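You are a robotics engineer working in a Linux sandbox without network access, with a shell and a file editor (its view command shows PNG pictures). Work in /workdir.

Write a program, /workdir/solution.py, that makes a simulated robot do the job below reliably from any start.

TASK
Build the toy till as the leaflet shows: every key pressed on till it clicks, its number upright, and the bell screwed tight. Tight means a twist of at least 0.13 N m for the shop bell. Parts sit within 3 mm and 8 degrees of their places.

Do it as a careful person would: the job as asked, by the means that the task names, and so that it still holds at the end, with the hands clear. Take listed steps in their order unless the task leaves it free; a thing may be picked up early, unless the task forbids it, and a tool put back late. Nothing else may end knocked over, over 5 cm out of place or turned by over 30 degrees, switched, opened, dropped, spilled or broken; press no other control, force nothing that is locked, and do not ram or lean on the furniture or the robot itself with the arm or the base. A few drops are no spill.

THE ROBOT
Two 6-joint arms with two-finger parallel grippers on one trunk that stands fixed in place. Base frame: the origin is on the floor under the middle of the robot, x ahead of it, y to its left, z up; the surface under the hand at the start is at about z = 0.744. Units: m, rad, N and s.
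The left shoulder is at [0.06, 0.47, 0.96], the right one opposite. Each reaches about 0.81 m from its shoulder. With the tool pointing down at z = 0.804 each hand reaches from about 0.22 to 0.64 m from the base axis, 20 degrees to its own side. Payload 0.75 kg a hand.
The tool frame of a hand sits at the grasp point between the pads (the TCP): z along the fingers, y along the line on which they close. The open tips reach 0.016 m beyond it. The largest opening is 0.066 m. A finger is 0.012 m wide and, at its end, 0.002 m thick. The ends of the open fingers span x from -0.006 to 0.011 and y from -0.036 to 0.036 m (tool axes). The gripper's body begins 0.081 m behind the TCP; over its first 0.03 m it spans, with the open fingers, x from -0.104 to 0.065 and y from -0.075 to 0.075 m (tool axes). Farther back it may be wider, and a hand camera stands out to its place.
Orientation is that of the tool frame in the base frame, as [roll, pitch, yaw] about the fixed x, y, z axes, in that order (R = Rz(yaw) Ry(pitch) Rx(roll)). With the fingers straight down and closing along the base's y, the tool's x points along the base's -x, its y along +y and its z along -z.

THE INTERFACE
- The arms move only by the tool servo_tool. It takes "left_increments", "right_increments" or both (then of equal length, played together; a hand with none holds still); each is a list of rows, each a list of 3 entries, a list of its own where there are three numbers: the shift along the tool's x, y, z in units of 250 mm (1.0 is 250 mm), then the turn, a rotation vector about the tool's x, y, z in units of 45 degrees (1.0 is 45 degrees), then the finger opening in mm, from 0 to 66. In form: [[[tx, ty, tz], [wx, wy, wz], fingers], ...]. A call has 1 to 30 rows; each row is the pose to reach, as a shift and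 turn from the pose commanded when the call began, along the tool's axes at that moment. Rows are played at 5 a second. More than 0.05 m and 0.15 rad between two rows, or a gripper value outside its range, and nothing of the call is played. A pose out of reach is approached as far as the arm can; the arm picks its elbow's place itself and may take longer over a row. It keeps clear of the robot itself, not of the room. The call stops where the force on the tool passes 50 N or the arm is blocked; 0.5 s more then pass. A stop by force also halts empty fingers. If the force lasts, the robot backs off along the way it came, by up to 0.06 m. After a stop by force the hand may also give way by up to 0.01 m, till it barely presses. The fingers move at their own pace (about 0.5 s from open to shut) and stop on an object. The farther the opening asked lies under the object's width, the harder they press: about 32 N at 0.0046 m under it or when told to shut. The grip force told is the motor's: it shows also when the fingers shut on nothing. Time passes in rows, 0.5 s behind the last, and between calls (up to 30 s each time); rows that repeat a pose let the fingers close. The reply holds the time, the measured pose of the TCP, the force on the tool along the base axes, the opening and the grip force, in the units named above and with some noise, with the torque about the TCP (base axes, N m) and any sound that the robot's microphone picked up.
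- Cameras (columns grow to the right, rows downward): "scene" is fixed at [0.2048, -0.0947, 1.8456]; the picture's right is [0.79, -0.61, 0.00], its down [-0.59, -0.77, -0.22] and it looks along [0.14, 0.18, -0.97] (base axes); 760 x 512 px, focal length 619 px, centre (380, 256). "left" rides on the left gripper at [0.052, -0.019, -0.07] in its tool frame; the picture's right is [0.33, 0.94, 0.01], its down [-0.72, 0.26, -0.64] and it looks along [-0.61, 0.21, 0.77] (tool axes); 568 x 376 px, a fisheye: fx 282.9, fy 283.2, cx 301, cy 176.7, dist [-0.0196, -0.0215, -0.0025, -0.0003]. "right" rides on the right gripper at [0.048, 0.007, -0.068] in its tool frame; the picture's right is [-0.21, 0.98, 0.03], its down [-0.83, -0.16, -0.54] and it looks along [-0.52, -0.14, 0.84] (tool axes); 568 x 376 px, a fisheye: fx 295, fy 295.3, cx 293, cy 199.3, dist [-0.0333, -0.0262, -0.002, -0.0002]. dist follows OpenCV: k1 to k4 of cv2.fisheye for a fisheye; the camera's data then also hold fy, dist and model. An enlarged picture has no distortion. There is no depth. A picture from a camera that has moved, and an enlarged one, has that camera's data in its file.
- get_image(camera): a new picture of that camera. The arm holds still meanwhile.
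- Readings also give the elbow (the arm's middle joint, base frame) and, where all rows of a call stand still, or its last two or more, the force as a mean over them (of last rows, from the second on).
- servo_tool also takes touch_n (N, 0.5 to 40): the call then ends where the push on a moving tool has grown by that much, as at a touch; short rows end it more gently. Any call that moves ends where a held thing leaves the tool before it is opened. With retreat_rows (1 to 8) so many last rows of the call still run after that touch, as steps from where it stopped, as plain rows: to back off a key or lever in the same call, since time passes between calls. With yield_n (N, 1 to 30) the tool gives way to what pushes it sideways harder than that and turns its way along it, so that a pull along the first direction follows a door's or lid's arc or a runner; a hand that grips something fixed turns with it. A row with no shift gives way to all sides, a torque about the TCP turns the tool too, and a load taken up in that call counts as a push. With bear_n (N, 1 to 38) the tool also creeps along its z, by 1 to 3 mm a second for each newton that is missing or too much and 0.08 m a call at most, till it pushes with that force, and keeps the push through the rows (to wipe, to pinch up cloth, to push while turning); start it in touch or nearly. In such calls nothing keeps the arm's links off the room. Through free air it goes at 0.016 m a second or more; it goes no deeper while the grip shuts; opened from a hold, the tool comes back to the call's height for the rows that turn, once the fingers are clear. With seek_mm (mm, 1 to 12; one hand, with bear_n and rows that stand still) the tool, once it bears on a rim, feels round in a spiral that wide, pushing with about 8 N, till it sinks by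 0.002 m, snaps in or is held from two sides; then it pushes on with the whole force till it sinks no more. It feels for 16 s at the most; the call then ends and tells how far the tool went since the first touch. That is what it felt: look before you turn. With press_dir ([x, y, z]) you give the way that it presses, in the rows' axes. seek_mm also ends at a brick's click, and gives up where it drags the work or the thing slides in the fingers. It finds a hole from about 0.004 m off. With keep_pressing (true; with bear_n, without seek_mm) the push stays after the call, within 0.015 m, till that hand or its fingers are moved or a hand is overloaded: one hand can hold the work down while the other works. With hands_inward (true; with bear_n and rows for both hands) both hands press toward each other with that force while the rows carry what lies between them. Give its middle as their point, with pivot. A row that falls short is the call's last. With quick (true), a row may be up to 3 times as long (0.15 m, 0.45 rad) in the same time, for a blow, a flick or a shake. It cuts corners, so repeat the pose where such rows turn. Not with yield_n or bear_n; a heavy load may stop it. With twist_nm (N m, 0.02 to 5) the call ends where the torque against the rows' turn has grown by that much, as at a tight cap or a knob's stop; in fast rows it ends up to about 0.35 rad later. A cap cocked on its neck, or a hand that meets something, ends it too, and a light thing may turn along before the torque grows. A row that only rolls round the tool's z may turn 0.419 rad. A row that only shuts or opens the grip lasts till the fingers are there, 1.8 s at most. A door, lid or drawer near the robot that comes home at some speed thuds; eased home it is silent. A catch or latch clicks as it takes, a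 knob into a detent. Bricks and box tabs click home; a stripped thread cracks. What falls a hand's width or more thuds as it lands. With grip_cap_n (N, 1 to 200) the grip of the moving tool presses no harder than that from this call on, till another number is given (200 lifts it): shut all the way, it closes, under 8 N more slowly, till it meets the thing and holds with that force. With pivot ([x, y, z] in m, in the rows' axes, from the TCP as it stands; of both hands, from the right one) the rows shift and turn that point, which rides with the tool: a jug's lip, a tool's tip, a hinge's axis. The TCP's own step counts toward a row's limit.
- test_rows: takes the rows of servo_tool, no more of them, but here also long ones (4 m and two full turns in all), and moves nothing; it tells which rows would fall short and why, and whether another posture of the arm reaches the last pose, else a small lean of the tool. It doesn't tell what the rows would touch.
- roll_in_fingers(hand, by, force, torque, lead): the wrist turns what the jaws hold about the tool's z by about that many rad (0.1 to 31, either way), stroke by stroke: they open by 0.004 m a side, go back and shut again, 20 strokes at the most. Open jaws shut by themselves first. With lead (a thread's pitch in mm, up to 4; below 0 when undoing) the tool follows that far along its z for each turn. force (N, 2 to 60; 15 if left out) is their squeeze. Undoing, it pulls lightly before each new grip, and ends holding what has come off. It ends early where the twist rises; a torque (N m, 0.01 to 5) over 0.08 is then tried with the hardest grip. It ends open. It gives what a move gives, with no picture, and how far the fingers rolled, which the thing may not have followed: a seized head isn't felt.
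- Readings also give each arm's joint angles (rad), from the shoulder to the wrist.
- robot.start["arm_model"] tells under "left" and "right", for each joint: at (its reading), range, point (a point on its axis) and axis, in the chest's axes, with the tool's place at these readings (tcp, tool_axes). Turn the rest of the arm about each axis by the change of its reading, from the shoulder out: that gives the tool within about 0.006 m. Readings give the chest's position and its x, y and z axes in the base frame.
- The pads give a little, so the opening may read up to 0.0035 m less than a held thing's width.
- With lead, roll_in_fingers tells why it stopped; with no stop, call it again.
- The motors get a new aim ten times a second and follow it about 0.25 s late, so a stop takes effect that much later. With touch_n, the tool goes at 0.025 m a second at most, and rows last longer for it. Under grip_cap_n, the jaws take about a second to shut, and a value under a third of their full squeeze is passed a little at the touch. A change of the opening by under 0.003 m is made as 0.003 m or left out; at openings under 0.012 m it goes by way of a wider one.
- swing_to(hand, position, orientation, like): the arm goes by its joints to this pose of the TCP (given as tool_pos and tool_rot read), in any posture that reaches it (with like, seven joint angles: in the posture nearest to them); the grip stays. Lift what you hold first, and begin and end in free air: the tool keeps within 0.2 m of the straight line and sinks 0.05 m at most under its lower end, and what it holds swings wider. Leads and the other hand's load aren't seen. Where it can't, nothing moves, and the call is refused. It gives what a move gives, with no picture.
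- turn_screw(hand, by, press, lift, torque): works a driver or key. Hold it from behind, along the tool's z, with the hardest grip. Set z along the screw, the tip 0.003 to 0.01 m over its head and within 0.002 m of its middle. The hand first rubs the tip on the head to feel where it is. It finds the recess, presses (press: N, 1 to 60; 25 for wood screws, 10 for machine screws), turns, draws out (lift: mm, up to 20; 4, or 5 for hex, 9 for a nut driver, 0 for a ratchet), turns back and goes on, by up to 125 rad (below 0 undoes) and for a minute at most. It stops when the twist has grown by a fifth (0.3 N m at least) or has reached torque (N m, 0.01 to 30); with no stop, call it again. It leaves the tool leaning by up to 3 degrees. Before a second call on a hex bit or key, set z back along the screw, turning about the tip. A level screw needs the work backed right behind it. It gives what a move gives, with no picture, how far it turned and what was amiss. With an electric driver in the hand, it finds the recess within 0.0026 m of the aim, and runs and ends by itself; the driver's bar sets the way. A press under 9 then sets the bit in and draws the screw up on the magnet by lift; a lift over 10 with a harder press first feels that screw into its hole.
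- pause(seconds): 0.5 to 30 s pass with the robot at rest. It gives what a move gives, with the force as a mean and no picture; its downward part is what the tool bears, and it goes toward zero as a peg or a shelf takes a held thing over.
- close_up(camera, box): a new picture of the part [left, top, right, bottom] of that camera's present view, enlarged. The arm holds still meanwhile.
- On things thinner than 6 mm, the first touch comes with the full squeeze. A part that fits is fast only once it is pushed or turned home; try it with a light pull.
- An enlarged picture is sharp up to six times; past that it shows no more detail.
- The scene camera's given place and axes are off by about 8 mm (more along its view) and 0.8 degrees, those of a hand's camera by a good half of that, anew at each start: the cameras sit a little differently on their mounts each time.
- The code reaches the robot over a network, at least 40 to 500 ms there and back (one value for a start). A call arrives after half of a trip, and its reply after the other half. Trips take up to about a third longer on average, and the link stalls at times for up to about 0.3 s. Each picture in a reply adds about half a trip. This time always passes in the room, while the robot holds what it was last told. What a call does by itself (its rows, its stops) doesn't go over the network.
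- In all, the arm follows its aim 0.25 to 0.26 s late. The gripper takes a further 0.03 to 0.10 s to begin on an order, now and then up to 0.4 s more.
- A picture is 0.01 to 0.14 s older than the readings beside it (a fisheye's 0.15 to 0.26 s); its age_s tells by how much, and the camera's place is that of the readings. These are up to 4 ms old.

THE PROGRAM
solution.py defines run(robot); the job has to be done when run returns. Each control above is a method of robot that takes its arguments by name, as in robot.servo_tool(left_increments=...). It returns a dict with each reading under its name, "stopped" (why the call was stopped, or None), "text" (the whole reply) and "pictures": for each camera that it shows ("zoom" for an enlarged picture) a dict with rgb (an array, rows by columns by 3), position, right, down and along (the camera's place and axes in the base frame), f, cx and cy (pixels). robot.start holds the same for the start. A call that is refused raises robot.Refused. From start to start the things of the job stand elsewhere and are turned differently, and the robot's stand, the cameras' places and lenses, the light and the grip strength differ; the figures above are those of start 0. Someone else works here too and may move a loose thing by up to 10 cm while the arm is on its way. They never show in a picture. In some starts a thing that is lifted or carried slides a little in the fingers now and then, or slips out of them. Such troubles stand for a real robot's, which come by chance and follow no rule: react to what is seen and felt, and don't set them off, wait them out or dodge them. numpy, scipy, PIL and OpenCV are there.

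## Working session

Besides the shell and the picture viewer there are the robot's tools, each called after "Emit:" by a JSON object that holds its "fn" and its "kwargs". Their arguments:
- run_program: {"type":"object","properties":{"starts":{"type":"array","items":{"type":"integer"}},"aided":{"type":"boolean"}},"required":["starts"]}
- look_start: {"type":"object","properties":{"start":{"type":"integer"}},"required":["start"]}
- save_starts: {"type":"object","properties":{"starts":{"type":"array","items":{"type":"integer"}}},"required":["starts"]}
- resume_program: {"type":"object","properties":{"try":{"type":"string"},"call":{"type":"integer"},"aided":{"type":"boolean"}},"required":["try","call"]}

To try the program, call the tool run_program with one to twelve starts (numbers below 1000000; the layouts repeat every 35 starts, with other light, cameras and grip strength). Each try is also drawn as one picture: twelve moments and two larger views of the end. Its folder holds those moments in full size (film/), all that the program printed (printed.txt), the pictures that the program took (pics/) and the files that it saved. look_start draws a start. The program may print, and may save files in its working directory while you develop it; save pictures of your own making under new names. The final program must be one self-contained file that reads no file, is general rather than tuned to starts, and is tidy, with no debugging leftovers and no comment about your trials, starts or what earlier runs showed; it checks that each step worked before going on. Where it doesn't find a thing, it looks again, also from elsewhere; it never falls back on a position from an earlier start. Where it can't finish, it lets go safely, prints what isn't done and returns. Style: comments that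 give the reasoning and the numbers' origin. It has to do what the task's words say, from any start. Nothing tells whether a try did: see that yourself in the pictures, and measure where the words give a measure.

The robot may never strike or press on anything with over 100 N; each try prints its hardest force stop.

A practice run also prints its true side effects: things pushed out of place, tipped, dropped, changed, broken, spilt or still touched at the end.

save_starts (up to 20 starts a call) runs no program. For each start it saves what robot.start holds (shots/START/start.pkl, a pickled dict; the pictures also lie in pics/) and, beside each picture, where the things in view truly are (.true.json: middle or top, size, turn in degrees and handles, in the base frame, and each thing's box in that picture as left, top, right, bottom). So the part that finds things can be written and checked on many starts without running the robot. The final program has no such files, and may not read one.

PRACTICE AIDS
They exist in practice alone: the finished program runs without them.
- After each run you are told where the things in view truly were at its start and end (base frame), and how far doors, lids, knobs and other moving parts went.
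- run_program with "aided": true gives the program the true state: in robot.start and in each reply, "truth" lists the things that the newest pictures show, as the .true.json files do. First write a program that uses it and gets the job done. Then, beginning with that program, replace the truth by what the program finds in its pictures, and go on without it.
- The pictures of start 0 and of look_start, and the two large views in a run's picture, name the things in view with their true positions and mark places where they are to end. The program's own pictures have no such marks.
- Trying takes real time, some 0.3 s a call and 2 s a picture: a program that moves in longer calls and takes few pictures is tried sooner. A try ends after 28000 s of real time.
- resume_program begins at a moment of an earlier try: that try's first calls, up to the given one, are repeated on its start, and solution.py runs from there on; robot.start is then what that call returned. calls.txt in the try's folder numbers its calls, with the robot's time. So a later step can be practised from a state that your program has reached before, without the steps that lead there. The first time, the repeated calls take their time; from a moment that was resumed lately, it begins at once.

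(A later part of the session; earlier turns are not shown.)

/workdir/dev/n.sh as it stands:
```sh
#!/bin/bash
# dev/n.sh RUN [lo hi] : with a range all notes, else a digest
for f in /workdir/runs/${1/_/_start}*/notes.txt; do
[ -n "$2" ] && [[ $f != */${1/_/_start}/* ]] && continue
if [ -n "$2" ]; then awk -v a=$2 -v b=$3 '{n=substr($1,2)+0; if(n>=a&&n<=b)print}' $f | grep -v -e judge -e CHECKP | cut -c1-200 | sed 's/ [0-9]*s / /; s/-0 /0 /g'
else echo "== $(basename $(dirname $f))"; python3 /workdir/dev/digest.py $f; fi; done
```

```bash
cd /workdir && cat src/j_build.py; cat dev/devtail.py
```

```text
# ---------------------------------------------------------------- building

# How far (mm) each part goes from its first touch to where the hand leaves it.
DEPTHS = {**dict.fromkeys(STEMS, 10.2), **dict.fromkeys(SLOTS, 11.5), "drawer": 50, "bell": 7.6, "roll": 25, "post": 13, "display": 15.5}
# Aims (mm along and across the pads) for one attempt after another. Most seats guide a part in from 1.7 mm off, and
# how it sits is least sure along the pads. A round coin finds its own way along its slot, but has only 1 mm across it.
AIMS = [(0, 0), (0, 0), (2, 0), (-2, 0), (0, 1.5), (0, -1.5), (4, 0), (-4, 0)]
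COIN_AIMS = [(0, across) for across in (0, 1, -1, 2, -2, 0.5, -0.5, 1.5, -1.5, 3, -3)]
PRESSES = (10, 18, 27, 36)                           # N; push fits need up to 32
HOME = 1.6 * MM                                      # a part that stands out less is in place: about half of the 3 mm allowed
WOUND = -2.7                                         # a stroke on the bell turns the wrist from here to the opposite angle
TIGHT = 0.13 + 0.09                                  # the twist asked for, and a margin for the noise of its reading
DOME = lathed("brown", [(17.3 * np.cos(a), 5.5 + 9.3 * np.sin(a)) for a in np.linspace(0, 1.4, 6)])


class Builder(Handler):
    """The leaflet's steps."""

    def way_out(self, part):
        return self.till.pose[:3, :3] @ (-Y if part.name == "drawer" else Z)

    def standing_out(self, arm):
        """How far the held part is out of its seat."""
        return (arm.tool @ arm.held - self.seat_of(arm.part))[:3, 3] @ self.way_out(arm.part)

    def seat_tool(self, arm, out=0.0):
        """The tool's pose with the held part so far out of its seat. The drawer is aimed at the middle of its 2.5 mm of headroom."""
        tool = self.tool_for(arm, self.seat_of(arm.part), True)
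        return shifted(tool, out * self.way_out(arm.part) + Z * 1.5 * MM * (arm.part.name == "drawer" and out > 0.03))

    def line_up(self, arm, depth, offset):
        """Brings the held part to 3 mm before its seat, measuring both with the one camera."""
        self.see_till(arm)
        self.see_held(arm)
        arm.check(arm.line(shifted(self.seat_tool(arm, depth + 3.5 * MM), offset), 0.05))
        self.see_till(arm, 2 * MM)
        self.steer(arm, shifted(self.seat_tool(arm, depth + 3 * MM), offset), 0.9 * MM, self.way_out(arm.part), 4)

    def slide_in(self, arm, force):
        """Moves the held part into its seat and presses with this force. Tells how far it still stands out."""
        arm.check(arm.line(self.seat_tool(arm), 0.02, push=-force * self.way_out(arm.part)))
        note("slide_in", arm.part.name, force, inv(self.seat_of(arm.part)) @ arm.tool @ arm.held)
        return self.standing_out(arm)

    def feed_drawer(self, arm, depth):
        """Slides the drawer in by stages. Where it catches, the light till goes along, and the camera sees that."""
        for out in (depth - 9 * MM, 0.02, 0):
            arm.check(arm.line(self.seat_tool(arm, out), 0.025, learn=False))
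            self.see_till(arm, 0.012)
            self.see_held(arm)
            note("feed", inv(self.seat_of(arm.part)) @ arm.tool @ arm.held)
            if self.standing_out(arm) > out + (4 * MM if out > 0.03 else 0.012):
                break

    def enter(self, arm):
        """Gets the held part at least half way into its seat. Where it meets the rim, aims again, at last a little to each side."""
        part = arm.part
        depth, out = DEPTHS[part.name] * MM * self.scale, self.way_out(part)
        self.travel(arm, self.seat_tool(arm, depth + 0.022))
        for along, across in COIN_AIMS if part.name in SLOTS else AIMS:
            self.line_up(arm, depth, (along * np.cross(out, arm.tool[:3, 1]) + across * arm.tool[:3, 1]) * MM)
            if part.name == "drawer":
                self.feed_drawer(arm, depth)
            elif depth / 2 < self.slide_in(arm, 2) < depth - 2 * MM:
                self.slide_in(arm, 8)
            if self.standing_out(arm) < depth / 2:
                return
            arm.check(arm.line(shifted(arm.tool, (depth + 0.015 - self.standing_out(arm)) * out), 0.05))
        raise Trouble(f"the {part} doesn't go into its seat")

    def place(self, part):
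        """Takes a part to its seat, presses it in if it is a push fit, and lets go."""
        arm = self.fetch(part)
        checkpoint(self, "held " + part.name)
        arm.heard = ""
        self.enter(arm)
        for force in PRESSES if part.name in (*STEMS, "post", "display") else ():
            if "snap" in arm.heard or (self.slide_in(arm, force) < MM and part.name not in STEMS):
                break
        part.clicked = "snap" in arm.heard
        part.on = self.till
        self.let_go(arm, self.seat_of(part), 3 * MM)

    def proud(self, arm, part):
        """How far a part on the till stands out of its place, the one way in which its seat leaves it free; infinite if it isn't seen."""
        self.see_till(arm)
        place, way = self.till.pose @ part.place, self.way_out(part)
        pic = arm.look_at(apply(part.pose, part.middle), part.radius + 0.02)
        solids, others, outs = part.solids, self.hiding(pic, [part]), (0, 3, 6, 10)
        if part.name == "bell":                      # its skirt mirrors the deck, so only the dome shows
            solids, outs = [DOME.resized(self.scale)], (0, 2, 4, 6, 8)
        if part.name == "drawer":                    # and of the shut drawer, only the knob
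            solids, outs = part.solids[3:4], range(0, 90, 4)
        spread = 4 * MM * np.abs(way @ place[:3, :3]) + 0.3 * MM + X * 1.5 * MM * (part.name in ("roll", "drawer"))
        fit = max((fit_shape(pic, solids, inv(pic.pose) @ shifted(place, out * MM * way), belief([*spread, 0.02, 0.02, 0.03]),
                             0.7 * MM, others, 0.3 * MM) for out in outs), key=lambda f: f.share)
        note("proud", part.name, fit.share, inv(place) @ pic.pose @ fit.T)
        if fit.share < 0.7:
            return np.inf
        part.pose = pic.pose @ fit.T
        return (part.pose - place)[:3, 3] @ way

    def measure(self, part):
        """proud, from where the hand is or else from other sides; a doubtful case gets a second view."""
        outs = [self.proud(self.arms[self.busy], part)]
        for spin, side in ((0, 0), (70, 20), (-70, -20), (150, 0)):
            point = apply(part.pose, part.middle - Y * 0.06 * (part.name == "drawer"))
            arm = self.nearest_arm(point)
            if np.isfinite(outs).sum() < 1 + (HOME < min(outs) < 2 * HOME) and self.view_from(arm, point, 0.22, spin * DEG, side * DEG, 20 * DEG):
                outs.append(self.proud(arm, part))
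        if np.isinf(min(outs)):
            part.lose()
            raise Trouble(f"the {part} is not seen in its seat")
        return min(outs)

    def poke(self, part, point, poses):
        """The arm, and its tool's pose in the part's frame, that best has shut fingertips at a point of the part."""
        turned = [Rx(a * DEG) @ Ry(b * DEG) @ Rz(c * 90 * DEG) @ DOWN for a in range(-24, 33, 8) for b in range(-24, 25, 8) for c in range(4)]
        tools = np.array([pose(np.array(point) * MM * self.scale - R @ FINGERTIP, R) for R in turned])
        costs = np.array([self.holds(arm, part, np.array(poses), self.obstacles(part), True, (tools, np.full(len(tools), -LEEWAY)))[0].sum(0)
                          for arm in self.arms.values()])
        k, best = np.unravel_index(costs.argmin(), costs.shape)
        note("poke", HANDS[k], costs.min(), tools[best])
        if np.isinf(costs.min()):
            raise Trouble(f"no hand reaches the {part}")
        arm = self.arms[HANDS[k]]
        return arm, inv(poses[0]) @ self.holds(arm, part, poses[0][None], [], True, (tools[best][None], np.zeros(1)))[1][0, 0]

    def push_home(self, part, force):
        """Pushes with shut fingertips: on the drawer's knob till the till itself gives way by some mm; else on the part's top."""
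        drawer = part.name == "drawer"
        point = (0, -82, 12) if drawer else (0, 0, part.points[:, 2].max() / MM / self.scale)
        arm, tool = self.poke(part, point, [part.pose, self.till.pose @ part.place])
        before = 0.012 * self.way_out(part)
        arm.opening, arm.heard = OPEN, ""
        self.travel(arm, shifted(part.pose @ tool, before + 0.04 * Z))
        self.see_till(arm)
        arm.grip(0)
        arm.check(arm.line(shifted(part.pose @ tool, before), 0.06))
        home = self.till.pose @ part.place @ tool
        if drawer:
            arm.check(arm.line(shifted(home, -0.4 * before), 0.03, learn=False))
        else:
            arm.check(arm.line(home, 0.02, push=-force * Z))
        part.clicked |= "snap" in arm.heard
        arm.check(arm.line(shifted(arm.tool, before), 0.05))
        arm.rise(HOVER)
        arm.grip(OPEN)

    @staticmethod
    def bear(arm, force):
        """Presses down with about this force from where the tool is; with 0, rests there."""
        beyond = arm.beyond(-force * Z)
        arm.check(arm.play([arm.q + arm.lead(arm.q, np.clip(beyond / 0.002, -1, 1)) + beyond] * 2))

    @staticmethod
    def twist(arm, by, step, **options):
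        """Rolls the wrist clockwise, so much a row. Tells why it was stopped, if it was, and the twist then read."""
        stopped = arm.play([arm.aim + np.eye(6)[5] * angle for angle in np.r_[np.arange(step, by, step), by, by]], **options)
        return stopped, arm.reply[arm.hand + "_wrist_torque"][2]

    def stroke(self, arm, idle):
        """Turns the gripped bell through the wrist's range, noting the idle twists. Tells whether it met its seat."""
        self.bear(arm, 4)
        for _ in range(6):
            stopped, twist = self.twist(arm, -WOUND / 3, 0.1, twist_nm=0.12)
            if stopped or twist > np.median(idle) + 0.16:
                return True
            idle.append(twist)
        return False

    def tighten(self, arm, idle):
        """Twists the seated bell on by small steps, bearing down so that the till's feet hold. Tells the twist reached."""
        self.bear(arm, 12)
        most = 0.0
        for _ in range(40):                          # at 20 N m a rad, a step adds 0.1 N m at the most
            twists = [self.twist(arm, 0.005, 0.005)[1]] + [self.robot.pause(seconds=0.5)[arm.hand + "_wrist_torque"][2] for _ in range(2)]
            most = max(most, np.mean(twists) - idle)
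            note("tighten", twists, idle)
            if most > TIGHT:
                break
        return most

    def screw_bell(self, bell):
        """Screws the bell down, stroke by stroke. The twist read while it runs freely is the wrist's own friction."""
        self.measure(bell)
        costs, tools = zip(*[self.holds(arm, bell, bell.pose[None], [], True) for arm in self.arms.values()])
        k, _, best = np.unravel_index(np.argmin(costs), np.shape(costs))
        if np.isinf(np.min(costs)):
            raise Trouble("no hand reaches the bell")
        arm, grasp, idle = self.arms[HANDS[k]], inv(bell.pose) @ tools[k][0, best], [0.1]

        def wound_back(height):
            upright = levelled(self.till.pose @ bell.place, (self.till.pose @ bell.place)[2, 3] + height)
            return arm.chain.fk(np.r_[arm.near(upright @ grasp)[:5], WOUND])

        arm.opening = bell.widths[0] + 0.014
        self.travel(arm, wound_back(0.03))
        for _ in range(12):                          # the thread has four turns, which take five strokes
            height = self.proud(arm, bell)
            if np.isinf(height):
                raise Trouble("the bell is not seen on its stud")
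            arm.check(arm.line(wound_back(height), 0.05))
            self.steer(arm, wound_back(height), 0.8 * MM)
            arm.check(arm.grip(0, 2))
            twist = self.stroke(arm, idle) and self.tighten(arm, np.median(idle))
            self.bear(arm, 0)
            arm.grip(bell.widths[0] + 0.014, 2)
            if twist > TIGHT:
                arm.rise(HOVER)
                if self.measure(bell) > HOME:
                    raise Trouble("the bell binds before it is down")
                bell.clicked = True
                return print(f"bell: tightened with {twist:.2f} N m")
            if not arm.aim_known:
                arm.rise(0.03)
                self.travel(arm, wound_back(0.03))
            arm.check(arm.follow([[np.r_[arm.angles[:5], WOUND]]]))
        raise Trouble("the bell doesn't get tight")

    def fit(self, part):
        """One step of the leaflet, from whatever state an earlier attempt has left."""
        if part.on is not self.till:
            self.place(part)
        if part.name == "bell" and not part.clicked:
            self.screw_bell(part)
        for force in (*PRESSES[1:], None):
            out = self.measure(part)
            home = out < HOME * (2 if part.name in SLOTS else 1)          # a coin that leans in its slot seems higher
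            if home and (part.clicked or part.name not in STEMS):
                return
            if force:
                self.push_home(part, force if part.name in (*STEMS, "post", "display") else 3)
        raise Trouble(f"the {part} " + ("has not clicked" if home else f"stands out by {out / MM:.1f} mm"))

    def inspect(self, part):
        point = apply(part.pose, part.middle - Y * 0.06 * (part.name == "drawer"))
        self.view_from(self.nearest_arm(point), point, 0.22, 0, 0, 20 * DEG)
        self.fit(part)

    def persist(self, step, *arguments):
        """Does a step; after a trouble, sorts things out and tries again."""
        for attempt in range(7):
            try:
                if attempt:
                    self.recover()
                return step(*arguments)
            except (Trouble, self.robot.Refused) as trouble:
                note("TROUBLE", trouble)
                print(trouble)
        raise Trouble("that step failed seven times")

    def build(self):
        self.measure_up()
        self.survey()
        self.persist(self.bring_till)
        for part in self.pieces:
            checkpoint(self, "before " + part.name)
            self.persist(self.fit, part)
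            part.done = True
        checkpoint(self, "built")
        for part in self.pieces:                     # what has no catch may have been knocked since it went in
            if not part.clicked:
                part.done = False
                self.persist(self.inspect, part)
                part.done = True

    def retire(self):
        """Lays down what is still held, and folds both arms away."""
        for arm in sorted(self.arms.values(), key=lambda a: a.hand != self.busy):
            try:
                if arm.part:
                    self.recover()
                if arm.hand == self.busy:
                    arm.grip(max(arm.opening, arm.gap + LEEWAY))
                    self.travel(arm, arm.chain.fk(REST))
            except (Trouble, self.robot.Refused) as trouble:
                print(trouble)


def run(robot):
    builder = Builder(robot)
    try:
        builder.build()
        print("The till is built.")
    except (Trouble, robot.Refused) as trouble:
        print(f"Stopped: {trouble}. Not done:", ", ".join(str(part) for part in builder.pieces if not part.done) or "all of it")
    finally:
        builder.retire()

# ======== development harness (never part of the final program)
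import pickle as _pk, time as _tm, os as _os, traceback as _tb
_ST={'n':0,'t':0,'fits':0}
def _fmt(v):
    if isinstance(v,np.ndarray) and v.shape==(4,4): return '<%.1f %.1f %.1f y%.1f t%.1f>'%(*(v[:3,3]*1e3),yaw_of(v)/DEG if v[2,2]>-0.5 else np.arctan2(v[1,0],v[0,0])/DEG,np.arccos(np.clip(v[2,2],-1,1))/DEG)
    if isinstance(v,(np.ndarray,list,tuple)): return '['+' '.join(_fmt(x) for x in v)+']'
    if isinstance(v,(float,np.floating)): return '%.3g'%v if abs(v)>=10 else '%.2g'%round(v,2)
    return str(v)
def note(*a):
    with open('notes.txt','a') as f: print('#%d %.0fs'%(_ST['n'],_ST['t']),*[_fmt(v) for v in a],file=f)
class _Rec:
    def __init__(s,r): s._r=r; s.start=r.start; s.Refused=r.Refused
    def __getattr__(s,name):
        def call(**k):
            r=getattr(s._r,name)(**k); _ST['n']+=1; _ST['t']=r.get('t',_ST['t'])
            with open('calls.pkl','ab') as f: _pk.dump((_ST['n'],name,k,{a:b for a,b in r.items() if a!='pictures'}),f)
            extra=[l for l in r['text'].split('\n') if not l.startswith(('t:','left_','right_','chest','left joints','right joints','stops so far'))]
            if name not in('close_up','get_image','test_rows') and (extra or r['stopped']): note('  REPLY',name,extra)
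            return r
        return call
_look=Arm.look
def _look2(self,points):
    pic=_look(self,points); pic.n=_ST['n']
    d={k:v for k,v in pic.__dict__.items() if k in('pose','f','centre','n')}
    d.update(hand=self.hand,q=self.q,gap=self.gap,mount=self.chain.mount,file=max((f for f in _os.listdir('pics') if f.endswith('zoom.png')),key=lambda f:int(f.split('_')[0])) if _os.path.isdir('pics') and any(f.endswith('zoom.png') for f in _os.listdir('pics')) else None)
    if d['file'] is None: d['png']=cv2.imencode('.png',pic.rgb)[1]
    with open('looks.pkl','ab') as f: _pk.dump(d,f)
    return pic
Arm.look=_look2
_fit=fit_shape
def fit_shape(pic,solids,*a,**k):
    fit=_fit(pic,solids,*a,**k)
    if fit.found is not None and hasattr(pic,'n'):
        with open('fits.pkl','ab') as f: _pk.dump((pic.n,len(solids),fit.share,fit.T,pic.pixels(apply(fit.T,fit.found[0])).astype(np.float16),fit.found[4]),f)
    return fit
def _state(cell):
    return dict(cell={k:v for k,v in cell.__dict__.items() if k not in('robot','arms','parts')},start=_ST['start'],
        arms={h:({k:(v.name if k=='part' and v else v) for k,v in a.__dict__.items() if k not in('robot','chain','reply','other')},a.chain.__dict__) for h,a in cell.arms.items()},
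        parts={n:{**{k:getattr(p,k) for k in('pose','score','clicked','done')},'on':p.on and p.on.name} for n,p in cell.parts.items()})
def checkpoint(cell,tag):
    import zlib
    _os.makedirs('cp',exist_ok=True); open('cp/%d.pkl'%_ST['n'],'wb').write(zlib.compress(_pk.dumps(_state(cell)),1)); note('CHECKPOINT',tag)
def restore(cls,robot,path):
    import zlib
    d=_pk.loads(zlib.decompress(open(path,'rb').read())); st=d['start']; now=robot.start; robot.start=_ST['start']=st
    for p in st['pictures'].values(): p['rgb']=np.zeros(p['shape'],np.uint8)
    c=cls(robot); c.__dict__.update(d['cell']); c.parts=kit(c.scale); _ST['n']=int(path.split('/')[-1][:-4])
    for n,v in d['parts'].items(): c.parts[n].__dict__.update(v); c.parts[n].on=c.parts.get(v.get('on'))
    for h,(a,ch) in d['arms'].items():
        c.arms[h].__dict__.update(a); c.arms[h].chain.__dict__.update(ch); c.arms[h].part=c.parts.get(a['part'])
        if a['habit'].shape[1]==2: c.arms[h].habit=np.pad(a['habit'],((0,0),(0,1))); c.arms[h].doubt=np.pad(a['doubt'],((0,0),(0,1),(0,1)))
    for p in st['pictures'].values(): del p['rgb']
    if 'left_tool_pos' in now:
        for a in c.arms.values(): a.read(now)
    return c
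_run=run
def run(robot):
    t0=_tm.time(); c0=_tm.process_time()
    _ST['start']={**robot.start,'pictures':{c:{**{k:v for k,v in p.items() if k!='rgb'},'shape':p['rgb'].shape} for c,p in robot.start['pictures'].items()}}
    try: _run(_Rec(robot))
    except Exception: note(_tb.format_exc()); print('EXC',_tb.format_exc()[-100:])
    import resource; print('real %.0f s, cpu %.0f s, %d MB'%(_tm.time()-t0,_tm.process_time()-c0,resource.getrusage(0).ru_maxrss/1024))
```

Emit:
{"fn": "run_program", "kwargs": {"starts": [60,61,63,64,65,66,67,36]}}

```text
start 60: the program ran to its end; ended at 1504 s after 1036 calls; force stops 1, the hardest at 50 N; side effects: none; picture: runs/030_start60/film.png
truly, at the start (base frame, m): till body middle [0.537, 0.008, 0.782], turned -74.0 degrees; cash insert middle [0.538, 0.337, 0.758], turned -166.0 degrees; display post middle [0.337, -0.198, 0.775], turned -105.0 degrees; price display middle [0.606, -0.438, 0.761], turned -19.0 degrees; paper roll middle [0.541, -0.348, 0.757], turned -80.0 degrees; gold play coin middle [0.401, -0.287, 0.762], turned 105.0 degrees; silver play coin middle [0.428, -0.385, 0.76], turned 105.0 degrees; brown play coin middle [0.415, -0.337, 0.758], turned 105.0 degrees; number five key middle [0.298, 0.055, 0.748], turned 36.0 degrees; number seven key middle [0.56, 0.213, 0.748], turned 101.0 degrees; number two key middle [0.302, 0.133, 0.748], turned 37.0 degrees; number nine key middle [0.373, -0.024, 0.748], turned -113.0 degrees; number one key middle [0.437, 0.147, 0.748], turned -108.0 degrees; number zero key middle [0.326, 0.103, 0.748], turned -149.0 degrees; number eight key middle [0.324, 0.0, 0.748], turned -127.0 degrees; number three key middle [0.36, 0.197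, 0.748], turned 28.0 degrees
truly, at the end (base frame, m): till body middle [0.388, 0.021, 0.782], turned -171.0 degrees; cash insert middle [0.382, 0.058, 0.764], turned -171.0 degrees; display post middle [0.449, -0.034, 0.83], turned -81.0 degrees; price display middle [0.449, -0.034, 0.873], turned -170.0 degrees; paper roll middle [0.315, -0.047, 0.815], turned -171.0 degrees; gold play coin middle [0.301, 0.011, 0.812], turned 9.0 degrees; silver play coin middle [0.298, 0.043, 0.809], turned 9.0 degrees; brown play coin middle [0.292, 0.075, 0.807], turned -171.0 degrees; number five key middle [0.435, 0.053, 0.802], turned -171.0 degrees; number seven key middle [0.479, 0.021, 0.802], turned -170.0 degrees; number two key middle [0.429, 0.091, 0.802], turned -171.0 degrees; number nine key middle [0.403, 0.008, 0.802], turned -170.0 degrees; number one key middle [0.467, 0.097, 0.802], turned -171.0 degrees; number zero key middle [0.35, 0.078, 0.802], turned -171.0 degrees; number eight key middle [0.441, 0.014, 0.802], turned -170.0 degrees; number three key middle [0.39, 0.084, 0.802], turned -170.0 degrees
no hand reaches the bell
bell: tightened with 0.35 N m
The till is built.
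real 1513 s, cpu 45 s, 364 MB

start 61: the program ran to its end; ended at 1302 s after 1099 calls; force stops 0; side effects: none; picture: runs/030_start61/film.png
truly, at the start (base frame, m): till body middle [0.548, -0.082, 0.769], turned -103.0 degrees; cash insert middle [0.602, 0.226, 0.748], turned -10.0 degrees; display post middle [0.499, -0.471, 0.764], turned -6.0 degrees; price display middle [0.604, -0.412, 0.751], turned -91.0 degrees; paper roll middle [0.408, -0.167, 0.747], turned 42.0 degrees; gold play coin middle [0.414, -0.284, 0.752], turned 99.0 degrees; silver play coin middle [0.428, -0.375, 0.75], turned -78.0 degrees; brown play coin middle [0.421, -0.33, 0.748], turned 99.0 degrees; number five key middle [0.469, 0.47, 0.738], turned 45.0 degrees; number seven key middle [0.496, 0.124, 0.738], turned 74.0 degrees; number two key middle [0.474, 0.27, 0.738], turned -157.0 degrees; number nine key middle [0.295, 0.417, 0.738], turned -93.0 degrees; number one key middle [0.349, 0.031, 0.738], turned 59.0 degrees; number zero key middle [0.426, -0.034, 0.738], turned -17.0 degrees; number eight key middle [0.314, -0.076, 0.738], turned 162.0 degrees; number three key middle [0.462, 0.157, 0.738], turned 114.0 degrees
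truly, at the end (base frame, m): till body middle [0.411, 0.012, 0.769], turned -165.0 degrees; cash insert middle [0.402, 0.047, 0.754], turned -165.0 degrees; display post middle [0.499, -0.471, 0.764], turned -6.0 degrees; price display middle [0.604, -0.412, 0.751], turned -91.0 degrees; paper roll middle [0.381, -0.204, 0.747], turned 30.0 degrees; gold play coin middle [0.414, -0.284, 0.752], turned 99.0 degrees; silver play coin middle [0.428, -0.375, 0.75], turned -78.0 degrees; brown play coin middle [0.421, -0.33, 0.748], turned 99.0 degrees; number five key middle [0.387, 0.173, 0.738], turned -119.0 degrees; number seven key middle [0.494, 0.02, 0.788], turned -165.0 degrees; number two key middle [0.474, 0.27, 0.738], turned -157.0 degrees; number nine key middle [0.426, 0.002, 0.788], turned -165.0 degrees; number one key middle [0.405, 0.491, 0.738], turned -149.0 degrees; number zero key middle [0.323, -0.189, 0.738], turned -60.0 degrees; number eight key middle [0.46, 0.011, 0.788], turned -166.0 degrees; number three key middle [0.389, 0.283, 0.738], turned 151.0 degrees
bell: tightened with 0.23 N m
the till is not seen where it was
the till is not seen where it was
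the till is not seen where it was
the till is not seen where it was
the till is not seen where it was
the till is not seen where it was
the till is not seen where it was
Stopped: that step failed seven times. Not done: key 5, key 6, key 1, key 2, key 3, key 0, key total, brown coin, silver coin, gold coin, roll, post, display
real 1436 s, cpu 43 s, 452 MB

start 63: the program ran to its end; ended at 1588 s after 993 calls; force stops 0; side effects: none; picture: runs/030_start63/film.png
truly, at the start (base frame, m): till body middle [0.534, 0.08, 0.77], turned -84.0 degrees; cash insert middle [0.529, 0.422, 0.748], turned 129.0 degrees; display post middle [0.673, 0.114, 0.764], turned 133.0 degrees; price display middle [0.584, -0.19, 0.751], turned 131.0 degrees; paper roll middle [0.343, -0.106, 0.747], turned 82.0 degrees; gold play coin middle [0.372, -0.289, 0.752], turned -92.0 degrees; silver play coin middle [0.375, -0.196, 0.75], turned -92.0 degrees; brown play coin middle [0.374, -0.243, 0.748], turned 88.0 degrees; number five key middle [0.398, 0.207, 0.739], turned -93.0 degrees; number seven key middle [0.396, 0.12, 0.739], turned 93.0 degrees; number two key middle [0.31, 0.196, 0.739], turned -95.0 degrees; number nine key middle [0.293, 0.393, 0.739], turned 5.0 degrees; number one key middle [0.568, 0.287, 0.739], turned -178.0 degrees; number zero key middle [0.32, 0.248, 0.739], turned 35.0 degrees; number eight key middle [0.434, 0.235, 0.739], turned 162.0 degrees; number three key middle [0.379, -0.014, 0.739], turned -36.0 degrees
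truly, at the end (base frame, m): till body middle [0.397, 0.02, 0.77], turned 179.0 degrees; cash insert middle [0.399, 0.055, 0.754], turned 179.0 degrees; display post middle [0.444, -0.04, 0.815], turned 89.0 degrees; price display middle [0.444, -0.04, 0.854], turned 179.0 degrees; paper roll middle [0.32, -0.031, 0.801], turned 179.0 degrees; gold play coin middle [0.319, 0.025, 0.798], turned -2.0 degrees; silver play coin middle [0.319, 0.055, 0.796], turned -2.0 degrees; brown play coin middle [0.32, 0.085, 0.794], turned 178.0 degrees; number five key middle [0.445, 0.041, 0.789], turned 180.0 degrees; number seven key middle [0.48, 0.005, 0.789], turned 179.0 degrees; number two key middle [0.446, 0.077, 0.789], turned 179.0 degrees; number nine key middle [0.409, 0.006, 0.789], turned 180.0 degrees; number one key middle [0.481, 0.077, 0.789], turned 179.0 degrees; number zero key middle [0.373, 0.078, 0.789], turned 180.0 degrees; number eight key middle [0.445, 0.006, 0.789], turned 179.0 degrees; number three key middle [0.41, 0.078, 0.789], turned 179.0 degrees
bell: tightened with 0.22 N m
The till is built.
real 1513 s, cpu 44 s, 470 MB

start 64: the program ran to its end; ended at 1417 s after 989 calls; force stops 0; side effects: none; picture: runs/030_start64/film.png
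truly, at the start (base frame, m): till body middle [0.561, -0.237, 0.776], turned -88.0 degrees; cash insert middle [0.586, -0.001, 0.753], turned 11.0 degrees; display post middle [0.623, -0.601, 0.77], turned -79.0 degrees; price display middle [0.336, -0.361, 0.756], turned -152.0 degrees; paper roll middle [0.364, -0.272, 0.751], turned 143.0 degrees; gold play coin middle [0.354, -0.54, 0.757], turned 76.0 degrees; silver play coin middle [0.377, -0.442, 0.755], turned 76.0 degrees; brown play coin middle [0.365, -0.492, 0.753], turned 76.0 degrees; number five key middle [0.423, 0.063, 0.743], turned 25.0 degrees; number seven key middle [0.404, -0.214, 0.743], turned 60.0 degrees; number two key middle [0.427, -0.33, 0.743], turned -64.0 degrees; number nine key middle [0.359, -0.162, 0.743], turned -20.0 degrees; number one key middle [0.377, 0.215, 0.743], turned 118.0 degrees; number zero key middle [0.315, -0.108, 0.743], turned 46.0 degrees; number eight key middle [0.532, 0.179, 0.743], turned -147.0 degrees; number three key middle [0.404, -0.038, 0.743], turned -66.0 degrees
truly, at the end (base frame, m): till body middle [0.398, -0.068, 0.776], turned -165.0 degrees; cash insert middle [0.389, -0.031, 0.759], turned -165.0 degrees; display post middle [0.623, -0.601, 0.77], turned -79.0 degrees; price display middle [0.336, -0.361, 0.756], turned -152.0 degrees; paper roll middle [0.388, -0.706, 0.751], turned 150.0 degrees; gold play coin middle [0.354, -0.54, 0.757], turned 76.0 degrees; silver play coin middle [0.377, -0.442, 0.755], turned 76.0 degrees; brown play coin middle [0.365, -0.492, 0.753], turned 76.0 degrees; number five key middle [0.442, -0.032, 0.796], turned -165.0 degrees; number seven key middle [0.489, -0.059, 0.796], turned -165.0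 degrees; number two key middle [0.419, -0.378, 0.743], turned 119.0 degrees; number nine key middle [0.414, -0.079, 0.796], turned -166.0 degrees; number one key middle [0.474, 0.006, 0.802], turned -149.0 degrees; number zero key middle [0.299, -0.244, 0.743], turned 90.0 degrees; number eight key middle [0.451, -0.069, 0.796], turned -165.0 degrees; number three key middle [0.348, 0.285, 0.743], turned -61.0 degrees
bell: tightened with 0.24 N m
the key 1 is not seen in its seat
no hand can take the key 1 from where it lies
row 2 steps farther than a row can; nothing moved
the fingers shut to 0.0 mm on the key 1
the fingers shut to 0.0 mm on the key 1
the fingers don't get down beside the key 1
no hand can take the key 1 from where it lies
Stopped: that step failed seven times. Not done: key 1, key 2, key 3, key 0, key total, brown coin, silver coin, gold coin, roll, post, display
row 2 steps farther than a row can; nothing moved
real 1364 s, cpu 73 s, 501 MB

start 65: the program ran to its end; ended at 1261 s after 954 calls; force stops 0; side effects: none; picture: runs/030_start65/film.png
truly, at the start (base frame, m): till body middle [0.424, -0.052, 0.786], turned -118.0 degrees; cash insert middle [0.471, 0.27, 0.765], turned -90.0 degrees; display post middle [0.453, -0.401, 0.78], turned 70.0 degrees; price display middle [0.439, -0.496, 0.768], turned -51.0 degrees; paper roll middle [0.276, -0.023, 0.764], turned 148.0 degrees; gold play coin middle [0.273, -0.342, 0.769], turned -100.0 degrees; silver play coin middle [0.288, -0.253, 0.767], turned -100.0 degrees; brown play coin middle [0.28, -0.299, 0.765], turned 80.0 degrees; number five key middle [0.266, 0.171, 0.756], turned 126.0 degrees; number seven key middle [0.346, 0.13, 0.756], turned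 87.0 degrees; number two key middle [0.232, 0.147, 0.756], turned 28.0 degrees; number nine key middle [0.347, 0.24, 0.756], turned 109.0 degrees; number one key middle [0.627, 0.339, 0.756], turned 64.0 degrees; number zero key middle [0.41, 0.375, 0.756], turned 23.0 degrees; number eight key middle [0.675, 0.16, 0.756], turned 142.0 degrees; number three key middle [0.274, 0.112, 0.756], turned -68.0 degrees
truly, at the end (base frame, m): till body middle [0.352, -0.01, 0.786], turned 178.0 degrees; cash insert middle [0.354, 0.023, 0.771], turned 178.0 degrees; display post middle [0.396, -0.069, 0.829], turned 88.0 degrees; price display middle [0.396, -0.069, 0.867], turned 178.0 degrees; paper roll middle [0.276, -0.057, 0.816], turned 178.0 degrees; gold play coin middle [0.274, -0.003, 0.813], turned -4.0 degrees; silver play coin middle [0.277, 0.026, 0.811], turned -2.0 degrees; brown play coin middle [0.278, 0.054, 0.809], turned 176.0 degrees; number five key middle [0.398, 0.009, 0.804], turned 178.0 degrees; number seven key middle [0.431, -0.027, 0.804], turned 177.0 degrees; number two key middle [0.4, 0.043, 0.804], turned 178.0 degrees; number nine key middle [0.363, -0.024, 0.804], turned 178.0 degrees; number one key middle [0.434, 0.042, 0.804], turned 178.0 degrees; number zero key middle [0.329, 0.046, 0.804], turned 177.0 degrees; number eight key middle [0.397, -0.026, 0.804], turned 178.0 degrees; number three key middle [0.365, 0.045, 0.804], turned 178.0 degrees
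bell: tightened with 0.26 N m
The till is built.
real 1318 s, cpu 43 s, 394 MB

start 66: the program ran to its end; ended at 1490 s after 990 calls; force stops 0; side effects: none; picture: runs/030_start66/film.png
truly, at the start (base frame, m): till body middle [0.448, -0.123, 0.78], turned 153.0 degrees; cash insert middle [0.653, 0.194, 0.756], turned 6.0 degrees; display post middle [0.467, -0.266, 0.773], turned 115.0 degrees; price display middle [0.551, -0.473, 0.76], turned -120.0 degrees; paper roll middle [0.357, -0.315, 0.755], turned -94.0 degrees; gold play coin middle [0.405, -0.459, 0.76], turned 110.0 degrees; silver play coin middle [0.439, -0.552, 0.758], turned 110.0 degrees; brown play coin middle [0.422, -0.507, 0.756], turned 110.0 degrees; number five key middle [0.497, 0.14, 0.746], turned 160.0 degrees; number seven key middle [0.365, 0.209, 0.746], turned 87.0 degrees; number two key middle [0.333, 0.143, 0.746], turned 11.0 degrees; number nine key middle [0.378, 0.057, 0.746], turned -65.0 degrees; number one key middle [0.522, 0.025, 0.746], turned 24.0 degrees; number zero key middle [0.309, 0.333, 0.746], turned -54.0 degrees; number eight key middle [0.512, 0.337, 0.746], turned 145.0 degrees; number three key middle [0.451, 0.017, 0.746], turned -126.0 degrees
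truly, at the end (base frame, m): till body middle [0.379, -0.024, 0.78], turned -167.0 degrees; cash insert middle [0.372, 0.012, 0.763], turned -167.0 degrees; display post middle [0.443, -0.074, 0.827], turned 103.0 degrees; price display middle [0.443, -0.074, 0.869], turned -167.0 degrees; paper roll middle [0.312, -0.096, 0.812], turned -167.0 degrees; gold play coin middle [0.297, -0.039, 0.809], turned 11.0 degrees; silver play coin middle [0.288, -0.008, 0.807], turned 11.0 degrees; brown play coin middle [0.281, 0.022, 0.805], turned 12.0 degrees; number five key middle [0.423, 0.01, 0.799], turned -167.0 degrees; number seven key middle [0.468, -0.019, 0.799], turned -167.0 degrees; number two key middle [0.415, 0.047, 0.799], turned -167.0 degrees; number nine key middle [0.395, -0.036, 0.799], turned -167.0 degrees; number one key middle [0.452, 0.055, 0.799], turned -167.0 degrees; number zero key middle [0.339, 0.029, 0.799], turned -167.0 degrees; number eight key middle [0.432, -0.027, 0.799], turned -167.0 degrees; number three key middle [0.378, 0.038, 0.799], turned -167.0 degrees
bell: tightened with 0.24 N m
row 7 steps farther than a row can; nothing moved
row 7 steps farther than a row can; nothing moved
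The till is built.
real 1454 s, cpu 46 s, 379 MB

start 67: the program ran to its end; ended at 1626 s after 1122 calls; force stops 0; side effects: none; picture: runs/030_start67/film.png
truly, at the start (base frame, m): till body middle [0.464, 0.059, 0.775], turned -9.0 degrees; cash insert middle [0.438, 0.402, 0.753], turned -95.0 degrees; display post middle [0.285, -0.031, 0.769], turned 60.0 degrees; price display middle [0.41, -0.361, 0.756], turned -15.0 degrees; paper roll middle [0.618, -0.177, 0.751], turned -63.0 degrees; gold play coin middle [0.299, -0.21, 0.757], turned 102.0 degrees; silver play coin middle [0.278, -0.115, 0.754], turned 102.0 degrees; brown play coin middle [0.289, -0.164, 0.752], turned 102.0 degrees; number five key middle [0.325, 0.203, 0.743], turned 134.0 degrees; number seven key middle [0.262, 0.396, 0.743], turned -97.0 degrees; number two key middle [0.467, 0.294, 0.743], turned -106.0 degrees; number nine key middle [0.509, 0.194, 0.743], turned -123.0 degrees; number one key middle [0.282, 0.033, 0.743], turned 79.0 degrees; number zero key middle [0.253, 0.107, 0.743], turned 129.0 degrees; number eight key middle [0.524, 0.538, 0.743], turned 8.0 degrees; number three key middle [0.583, 0.33, 0.743], turned 80.0 degrees
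truly, at the end (base frame, m): till body middle [0.363, 0.063, 0.775], turned 179.0 degrees; cash insert middle [0.365, 0.099, 0.759], turned 179.0 degrees; display post middle [0.411, 0.0, 0.822], turned -1.0 degrees; price display middle [0.411, 0.0, 0.863], turned 179.0 degrees; paper roll middle [0.28, 0.011, 0.807], turned 179.0 degrees; gold play coin middle [0.281, 0.069, 0.804], turned 178.0 degrees; silver play coin middle [0.282, 0.1, 0.802], turned 0.0 degrees; brown play coin middle [0.282, 0.131, 0.8], turned 0.0 degrees; number five key middle [0.413, 0.085, 0.795], turned 178.0 degrees; number seven key middle [0.449, 0.047, 0.795], turned 179.0 degrees; number two key middle [0.414, 0.122, 0.795], turned 179.0 degrees; number nine key middle [0.375, 0.048, 0.795], turned 179.0 degrees; number one key middle [0.451, 0.121, 0.795], turned 179.0 degrees; number zero key middle [0.337, 0.124, 0.795], turned 179.0 degrees; number eight key middle [0.412, 0.048, 0.795], turned 179.0 degrees; number three key middle [0.376, 0.123, 0.795], turned 178.0 degrees
bell: tightened with 0.27 N m
The till is built.
real 1648 s, cpu 70 s, 495 MB

start 36: the program ran to its end; ended at 3473 s after 2290 calls; force stops 0; side effects: none; picture: runs/030_start36/film.png
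truly, at the start (base frame, m): till body middle [0.565, 0.109, 0.775], turned -170.0 degrees; cash insert middle [0.584, 0.413, 0.753], turned -159.0 degrees; display post middle [0.339, -0.085, 0.769], turned 96.0 degrees; price display middle [0.528, -0.362, 0.756], turned 131.0 degrees; paper roll middle [0.327, -0.015, 0.751], turned 154.0 degrees; gold play coin middle [0.437, -0.164, 0.757], turned 94.0 degrees; silver play coin middle [0.444, -0.261, 0.755], turned 92.0 degrees; brown play coin middle [0.441, -0.214, 0.752], turned 94.0 degrees; number five key middle [0.402, 0.359, 0.743], turned 97.0 degrees; number seven key middle [0.387, 0.533, 0.743], turned 54.0 degrees; number two key middle [0.37, 0.008, 0.743], turned -155.0 degrees; number nine key middle [0.309, 0.097, 0.743], turned 161.0 degrees; number one key middle [0.331, 0.175, 0.743], turned 84.0 degrees; number zero key middle [0.423, 0.449, 0.743], turned 77.0 degrees; number eight key middle [0.303, 0.474, 0.743], turned 105.0 degrees; number three key middle [0.467, 0.293, 0.743], turned -143.0 degrees
truly, at the end (base frame, m): till body middle [0.428, -0.02, 0.775], turned -167.0 degrees; cash insert middle [0.421, 0.016, 0.759], turned -167.0 degrees; display post middle [0.524, -0.254, 0.769], turned 30.0 degrees; price display middle [0.528, -0.362, 0.756], turned 131.0 degrees; paper roll middle [0.362, -0.091, 0.821], turned 13.0 degrees; gold play coin middle [0.346, -0.035, 0.804], turned 12.0 degrees; silver play coin middle [0.341, -0.004, 0.802], turned -167.0 degrees; brown play coin middle [0.332, 0.026, 0.8], turned -167.0 degrees; number five key middle [0.472, 0.014, 0.795], turned -166.0 degrees; number seven key middle [0.516, -0.014, 0.795], turned -167.0 degrees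; number two key middle [0.463, 0.05, 0.795], turned -166.0 degrees; number nine key middle [0.444, -0.031, 0.795], turned -166.0 degrees; number one key middle [0.499, 0.059, 0.795], turned -167.0 degrees; number zero key middle [0.388, 0.032, 0.795], turned -167.0 degrees; number eight key middle [0.48, -0.022, 0.795], turned -168.0 degrees; number three key middle [0.427, 0.042, 0.795], turned -166.0 degrees
the drawer doesn't go into its seat
bell: tightened with 0.31 N m
the key 8 doesn't go into its seat
the roll is not seen in its seat
the roll is not to be found
the roll is not to be found
no hand can take the roll from where it lies
the roll is not to be found
the roll is not to be found
the roll is not to be found
Stopped: that step failed seven times. Not done: roll, post, display
real 3941 s, cpu 1146 s, 438 MB
```

```bash
cd /workdir && dev/n.sh 030_ | cut -c1-220
```

```text
== 030_start36
#200 find total 0.76 <364.8 197.4 744.5 y-125.6 t0.0> 
#421 TROUBLE the drawer doesn't go into its seat 
#671 see_held 8 0.97 20.9 [-1.8 1.7 3.4 -3.2 0.41 -18.1] 
#734 TROUBLE the key 8 doesn't go into its seat 
#762 see_held 8 0.95 20.9 [-1.9 1.6 3.6 -1.7 -0.52 -16.6] 
#1053 poke left 1.7 <3.3 0.0 24.0 y180.0 t180.0> 
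#1063 poke left 1.6 <-3.3 0.0 24.0 y-0.0 t180.0> 
#1163 see_held gold 1 4 [-0.71 -0.4 4 5.5 -0 -19.3] 
#1219 TROUBLE the roll is not seen in its seat 
#1270 find roll 0.47 <283.2 -252.3 753.0 y148.4 t0.0> x6
#1518 find roll 0 None x5
#1518 TROUBLE the roll is not to be found x5
#1703 TROUBLE no hand can take the roll from where it lies 
#2287 3465s picks 27 | tries drawer:11 8:13 4:4 6:3 roll:2 | proud 17 drawer:-1.4 8:-1.0 total:-1.8 silver:-1.5 roll:15.3
== 030_start60
#305 find 9 0.91 <327.2 31.5 747.8 y-106.9 t0.0> 
#335 [stopped in row 11 (left hand): the force on the tool passed its limit at 50 N (the readings are from after the stop); the co 
#403 TROUBLE no hand reaches the bell 
#825 see_held brown 0.98 4.2 [-1.7 -0.12 4.9 7.9 -0.02 -40.5] 
#920 see_held roll 0.99 32.6 [0.07 -0.05 3.7 -0.59 -0.21 6.7] 
#993 poke left 1.6 <0.0 -84.6 29.2 y-90.0 t180.0> 
#1006 poke left 1.6 <0.0 -84.6 29.2 y-90.0 t180.0> 
#1034 1498s picks 28 | tries 2:2 brown:2 | proud 19 drawer:-1.5 bell:-4.1 total:-1.1
== 030_start61
#504 [stopped in row 10 (right hand): the held thing left the tool; the commanded pose is now the measured one] 
#941 TROUBLE the till is not seen where it was x7
#1096 1297s picks 23 | tries | proud 6 drawer:-1.2
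== 030_start63
#639 see_held 4 0.88 20 [-3.5 1.8 5.2 0.87 -1.1 0.47] 
#643 see_held 4 1 20 [3.2 -1.4 -4.1 1.4 1.1 -14.7] 
#811 see_held total 0.9 19.8 [-3.1 1.4 3.3 -2.9 -1.2 -2.4] 
#991 1582s picks 30 | tries 1:2 | proud 19 drawer:-1.4 bell:-1.3 4:-1.4 total:-1.5
== 030_start64
#191 find brown 0.89 <365.6 -492.9 750.8 y76.6 t1.5> 
#249 find 3 0.96 <390.6 34.3 740.6 y-65.4 t0.0> 
#407 see_held drawer 0.81 55.4 [2 -0.13 -0.39 14.4 -164 8.6] 
#772 see_held 1 0.9 21.6 [-4.5 2.5 5.8 1.9 -1.8 -5.3] 
#800 TROUBLE the key 1 is not seen in its seat 
#836 find 1 0.47 <170.8 -15.8 740.6 y29.8 t180.0> x3
#836 TROUBLE no hand can take the key 1 from where it lies 
#883 TROUBLE row 2 steps farther than a row can; nothing moved 
#898 TROUBLE the fingers shut to 0.0 mm on the key 1 
#915 TROUBLE the fingers shut to 0.0 mm on the key 1 
#930 [left hand out of reach, approached as far as the arm can: row 5 (row 5: the arm would meet the robot's body; short by 0.006  
#933 TROUBLE the fingers don't get down beside the key 1 
#986 TROUBLE no hand can take the key 1 from where it lies 
#986 1412s picks 23 | tries drawer:5 5:2 | proud 9 drawer:-1.2 bell:-1.7 1:21.3
== 030_start65
#556 [right hand out of reach, approached as far as the arm can: row 5 (row 5: the arm would meet the robot's body; short by 0.003 
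#904 see_held display 0.97 21.6 [3.9 -0.11 -1.3 0.36 0.62 5] 
#952 1257s picks 28 | tries drawer:4 display:2 | proud 19 drawer:-1.6 bell:-2.0
== 030_start66
#799 TROUBLE row 7 steps farther than a row can; nothing moved 
#841 TROUBLE row 7 steps farther than a row can; nothing moved 
#864 see_held silver 1 4.2 [1.4 0.71 -3.1 -2.9 -0.03 -45] 
#986 1485s picks 29 | tries | proud 19 drawer:-1.5 bell:-2.1
== 030_start67
#296 find bell 0.94 <451.9 -171.2 738.2 y-2.0 t0.0> 
#381 find 1 0.92 <244.9 -13.7 738.7 y80.3 t0.0> 
#873 see_held total 0.94 20.5 [-1.2 0.82 3.1 -2.9 -35.7 15.4] 
#974 see_held roll 0.99 31.7 [-1.1 0.03 3.1 0.12 1.3 3.9] 
#1120 1620s picks 26 | tries post:5 display:3 | proud 19 drawer:-1.5 bell:-3.4
```

```bash
cd /workdir && dev/n.sh 030_61 690 790 | cut -c1-200; cat dev/show.py | head -30
```

```text
#690 tighten [0.05 0.01 0.04] 0.11
#693 tighten [0.1 0.05 0.02] 0.11
#696 tighten [0.14 0.03 0] 0.11
#699 tighten [0.1 0.04 0.06] 0.11
#702 tighten [0.03 0.04 0.01] 0.11
#705 tighten [0.08 0.09 0.08] 0.11
#708 tighten [0.07 0.11 0.05] 0.11
#711 tighten [0.11 0.07 0.03] 0.11
#714 tighten [0.04 0.02 -0.01] 0.11
#717 tighten [0.08 0.06 0.05] 0.11
#720 tighten [0.08 0.09 0.06] 0.11
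#723 tighten [0.13 0.12 0.09] 0.11
#726 tighten [0.08 0.12 0.11] 0.11
#729 tighten [0.14 0.11 0.05] 0.11
#732 tighten [0.03 0.01 0.06] 0.11
#735 tighten [0.09 0.08 0.06] 0.11
#738 tighten [0.23 0.16 0.13] 0.11
#741 tighten [0.15 0.15 0.16] 0.11
#744 tighten [0.23 0.21 0.13] 0.11
#747 tighten [0.17 0.15 0.1] 0.11
#750 tighten [0.24 0.24 0.19] 0.11
#753 tighten [0.24 0.23 0.23] 0.11
#756 tighten [0.21 0.21 0.21] 0.11
#759 tighten [0.25 0.24 0.22] 0.11
#766 see_till 0.97 [0.6 0.44 0.18 -2 -0.04 -2.5]
#767 proud bell 1 <0.3 0.0 -0.4 y0.1 t0.5>
#771 steer 3 [0.38 -0.72 -0.95]
#774   REPLY servo_tool [stopped in row 4 (right hand): the torque grew by the amount asked; the commanded pose is now the measured one]
#778 tighten [0 -0.03 0] 0.11
#781 tighten [-0.02 -0.06 -0.02] 0.11
#784 tighten [0.13 0.1 0.11] 0.11
#787 tighten [0.18 0.22 0.2] 0.11
#790 tighten [0.23 0.16 0.17] 0.11
# usage: show.py RUN cols scale n1 n2 a-b ... : looks with their last fits per shape -> /tmp/a.png
exec(open('/workdir/dev/common.py').read())
run,cols,sc=sys.argv[1],int(sys.argv[2]),float(sys.argv[3]); want=[]
run=[r.split('/')[-1] for r in sorted(glob.glob('/workdir/runs/'+run.replace('_','_start')))][0]
for a in sys.argv[4:]: want+=list(range(int(a.split('-')[0]),int(a.split('-')[-1])+1))
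try: F=stream(f'/workdir/runs/{run}/fits.pkl')
except FileNotFoundError: F=[]
out=[]
for p in looks(run,min(want),max(want)):
    if p.n not in want: continue
    im=p.rgb.copy(); G={}
    for f in F:
        if f[0]==p.n and (f[1] not in G or f[2]>=G[f[1]][2]-0.1): G[f[1]]=f
    for f in G.values():
        for u,k in zip(f[4].astype(float),f[5]): cv2.circle(im,(int(round(u[0]*8)),int(round(u[1]*8))),8,(0,255,0) if k else (255,0,255),-1,cv2.LINE_AA,3)
    im=np.ascontiguousarray(im[::-1,::-1]); cv2.putText(im,'#%d '%p.n+' '.join('%.2f'%f[2] for f in G.values()),(5,25),0,0.8,(255,255,0),2); out.append(im)
mont(out,cols,scale=sc)
```

```bash
cd /workdir && dev/n.sh 030_61 440 690 | grep -v tighten | cut -c1-180; dev/n.sh 030_61 440 800 | grep -c tighten; dev/n.sh 030_61 920 975 | cut -c1-200
```

```text
#445 see_till 0.97 [0.15 -0.19 -0.05 3.7 -1.8 -0.61]
#446 proud bell 1 <0.4 0.2 1.4 y-0.1 t2.3>
#447 steer 0 [0.13 -0.47 -0.94]
#460 see_till 0.97 [-0.48 -0.72 0.15 -1 3 -0.39]
#461 proud bell 1 <0.4 0.4 0.7 y-0.0 t2.4>
#465 steer 3 [-0.34 0.06 -0.54]
#478 see_till 0.98 [0.26 -0.21 0.05 -1.1 -1.4 2.4]
#479 proud bell 1 <0.3 0.4 0.5 y0.1 t1.5>
#483 steer 3 [-0.46 0.55 -0.54]
#496 see_till 0.97 [0.82 0.85 0.01 2.5 -1.3 -3.1]
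#497 proud bell 0.98 <0.2 0.2 -1.0 y-0.0 t1.2>
#499 steer 1 [0.37 0.36 -0.28]
#504   REPLY servo_tool [stopped in row 10 (right hand): the held thing left the tool; the commanded pose is now the measured one]
#633 see_till 0.97 [-11.9 -14.4 -0.21 -2.1 1.6 21.4]
#634 proud bell 1 <0.3 -0.0 -0.9 y0.1 t0.3>
#635 steer 0 [0.13 0.1 -0.47]
#638   REPLY servo_tool [stopped in row 3 (right hand): the torque grew by the amount asked; the commanded pose is now the measured one]
88
#920 slide_in 4 2 <-0.2 0.8 1.5 y-0.1 t0.2>
#921   REPLY servo_tool [heard: snap]
#921 slide_in 4 10 <0.2 -0.3 0.4 y0.1 t0.2>
#926 see_till 0.91 [0.12 -0.33 0.94 0.81 -0.09 3.4]
#927 proud 4 1 <0.1 0.2 -0.0 y0.3 t0.7>
#927 plan 5 left 0.37 1.7 <459.9 469.2 751.5 y-44.7 t172.5> None
#930 see_again 5 0.95 [0.14 1.4 0 0 0 10.9]
#932 steer 0 [1.2 -0.79 1.2]
#933 grip 5 19.7 20.5 33.4
#935 see_held 5 0.96 19.7 [-0.4 0.11 0.61 1.3 0.03 -0.35]
#938 see_till 0.77 [-0.64 2.5 0.9 41.1 11.3 5.7]
#939 see_held 5 1 19.7 [0.05 0.07 0.03 2.8 0.23 2.1]
#941 see_till 0.57 [-0.94 0.96 -0.14 28.6 9.8 3.7]
#941 TROUBLE the till is not seen where it was
#943 see_held 5 0.99 19.7 [0.29 -0.09 -0.66 3.7 0.4 -5.2]
#945 see_held 5 1 19.7 [-0.1 0.15 2 2 0.35 2.9]
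#952 find_till_again 0.85 <403.9 10.7 731.6 y-165.3 t1.4>
#952 plan 5 left 0.07 1.4 <381.4 171.2 751.5 y150.0 t172.5> None
#954 see_again 5 0.97 [-0.23 -0.75 0 0 0 9.7]
#957 steer 1 [-0.49 0.46 0.47]
#958 grip 5 19.7 20.5 32.7
#960 see_held 5 1 19.7 [0.74 0.15 0.82 2.5 0.74 13.8]
#962 see_till 0.64 [-1.1 1.6 0.14 34.5 1.8 8.5]
#963 see_held 5 1 19.7 [0.09 0.01 -0.18 2.1 0.63 5.5]
#965 see_till 0.52 [-0.79 1.1 0.23 17.2 9.7 5.3]
#965 TROUBLE the till is not seen where it was
#967 see_held 5 0.99 19.7 [0.16 -0.04 -0.45 3.2 0.49 -7.2]
#969 see_held 5 1 19.7 [-0.26 0.11 0.68 1.1 0.5 2.6]
```

```bash
cd /workdir && python3 dev/show.py 030_61 2 1 926 938 941 952
```

```text
(no output)
```

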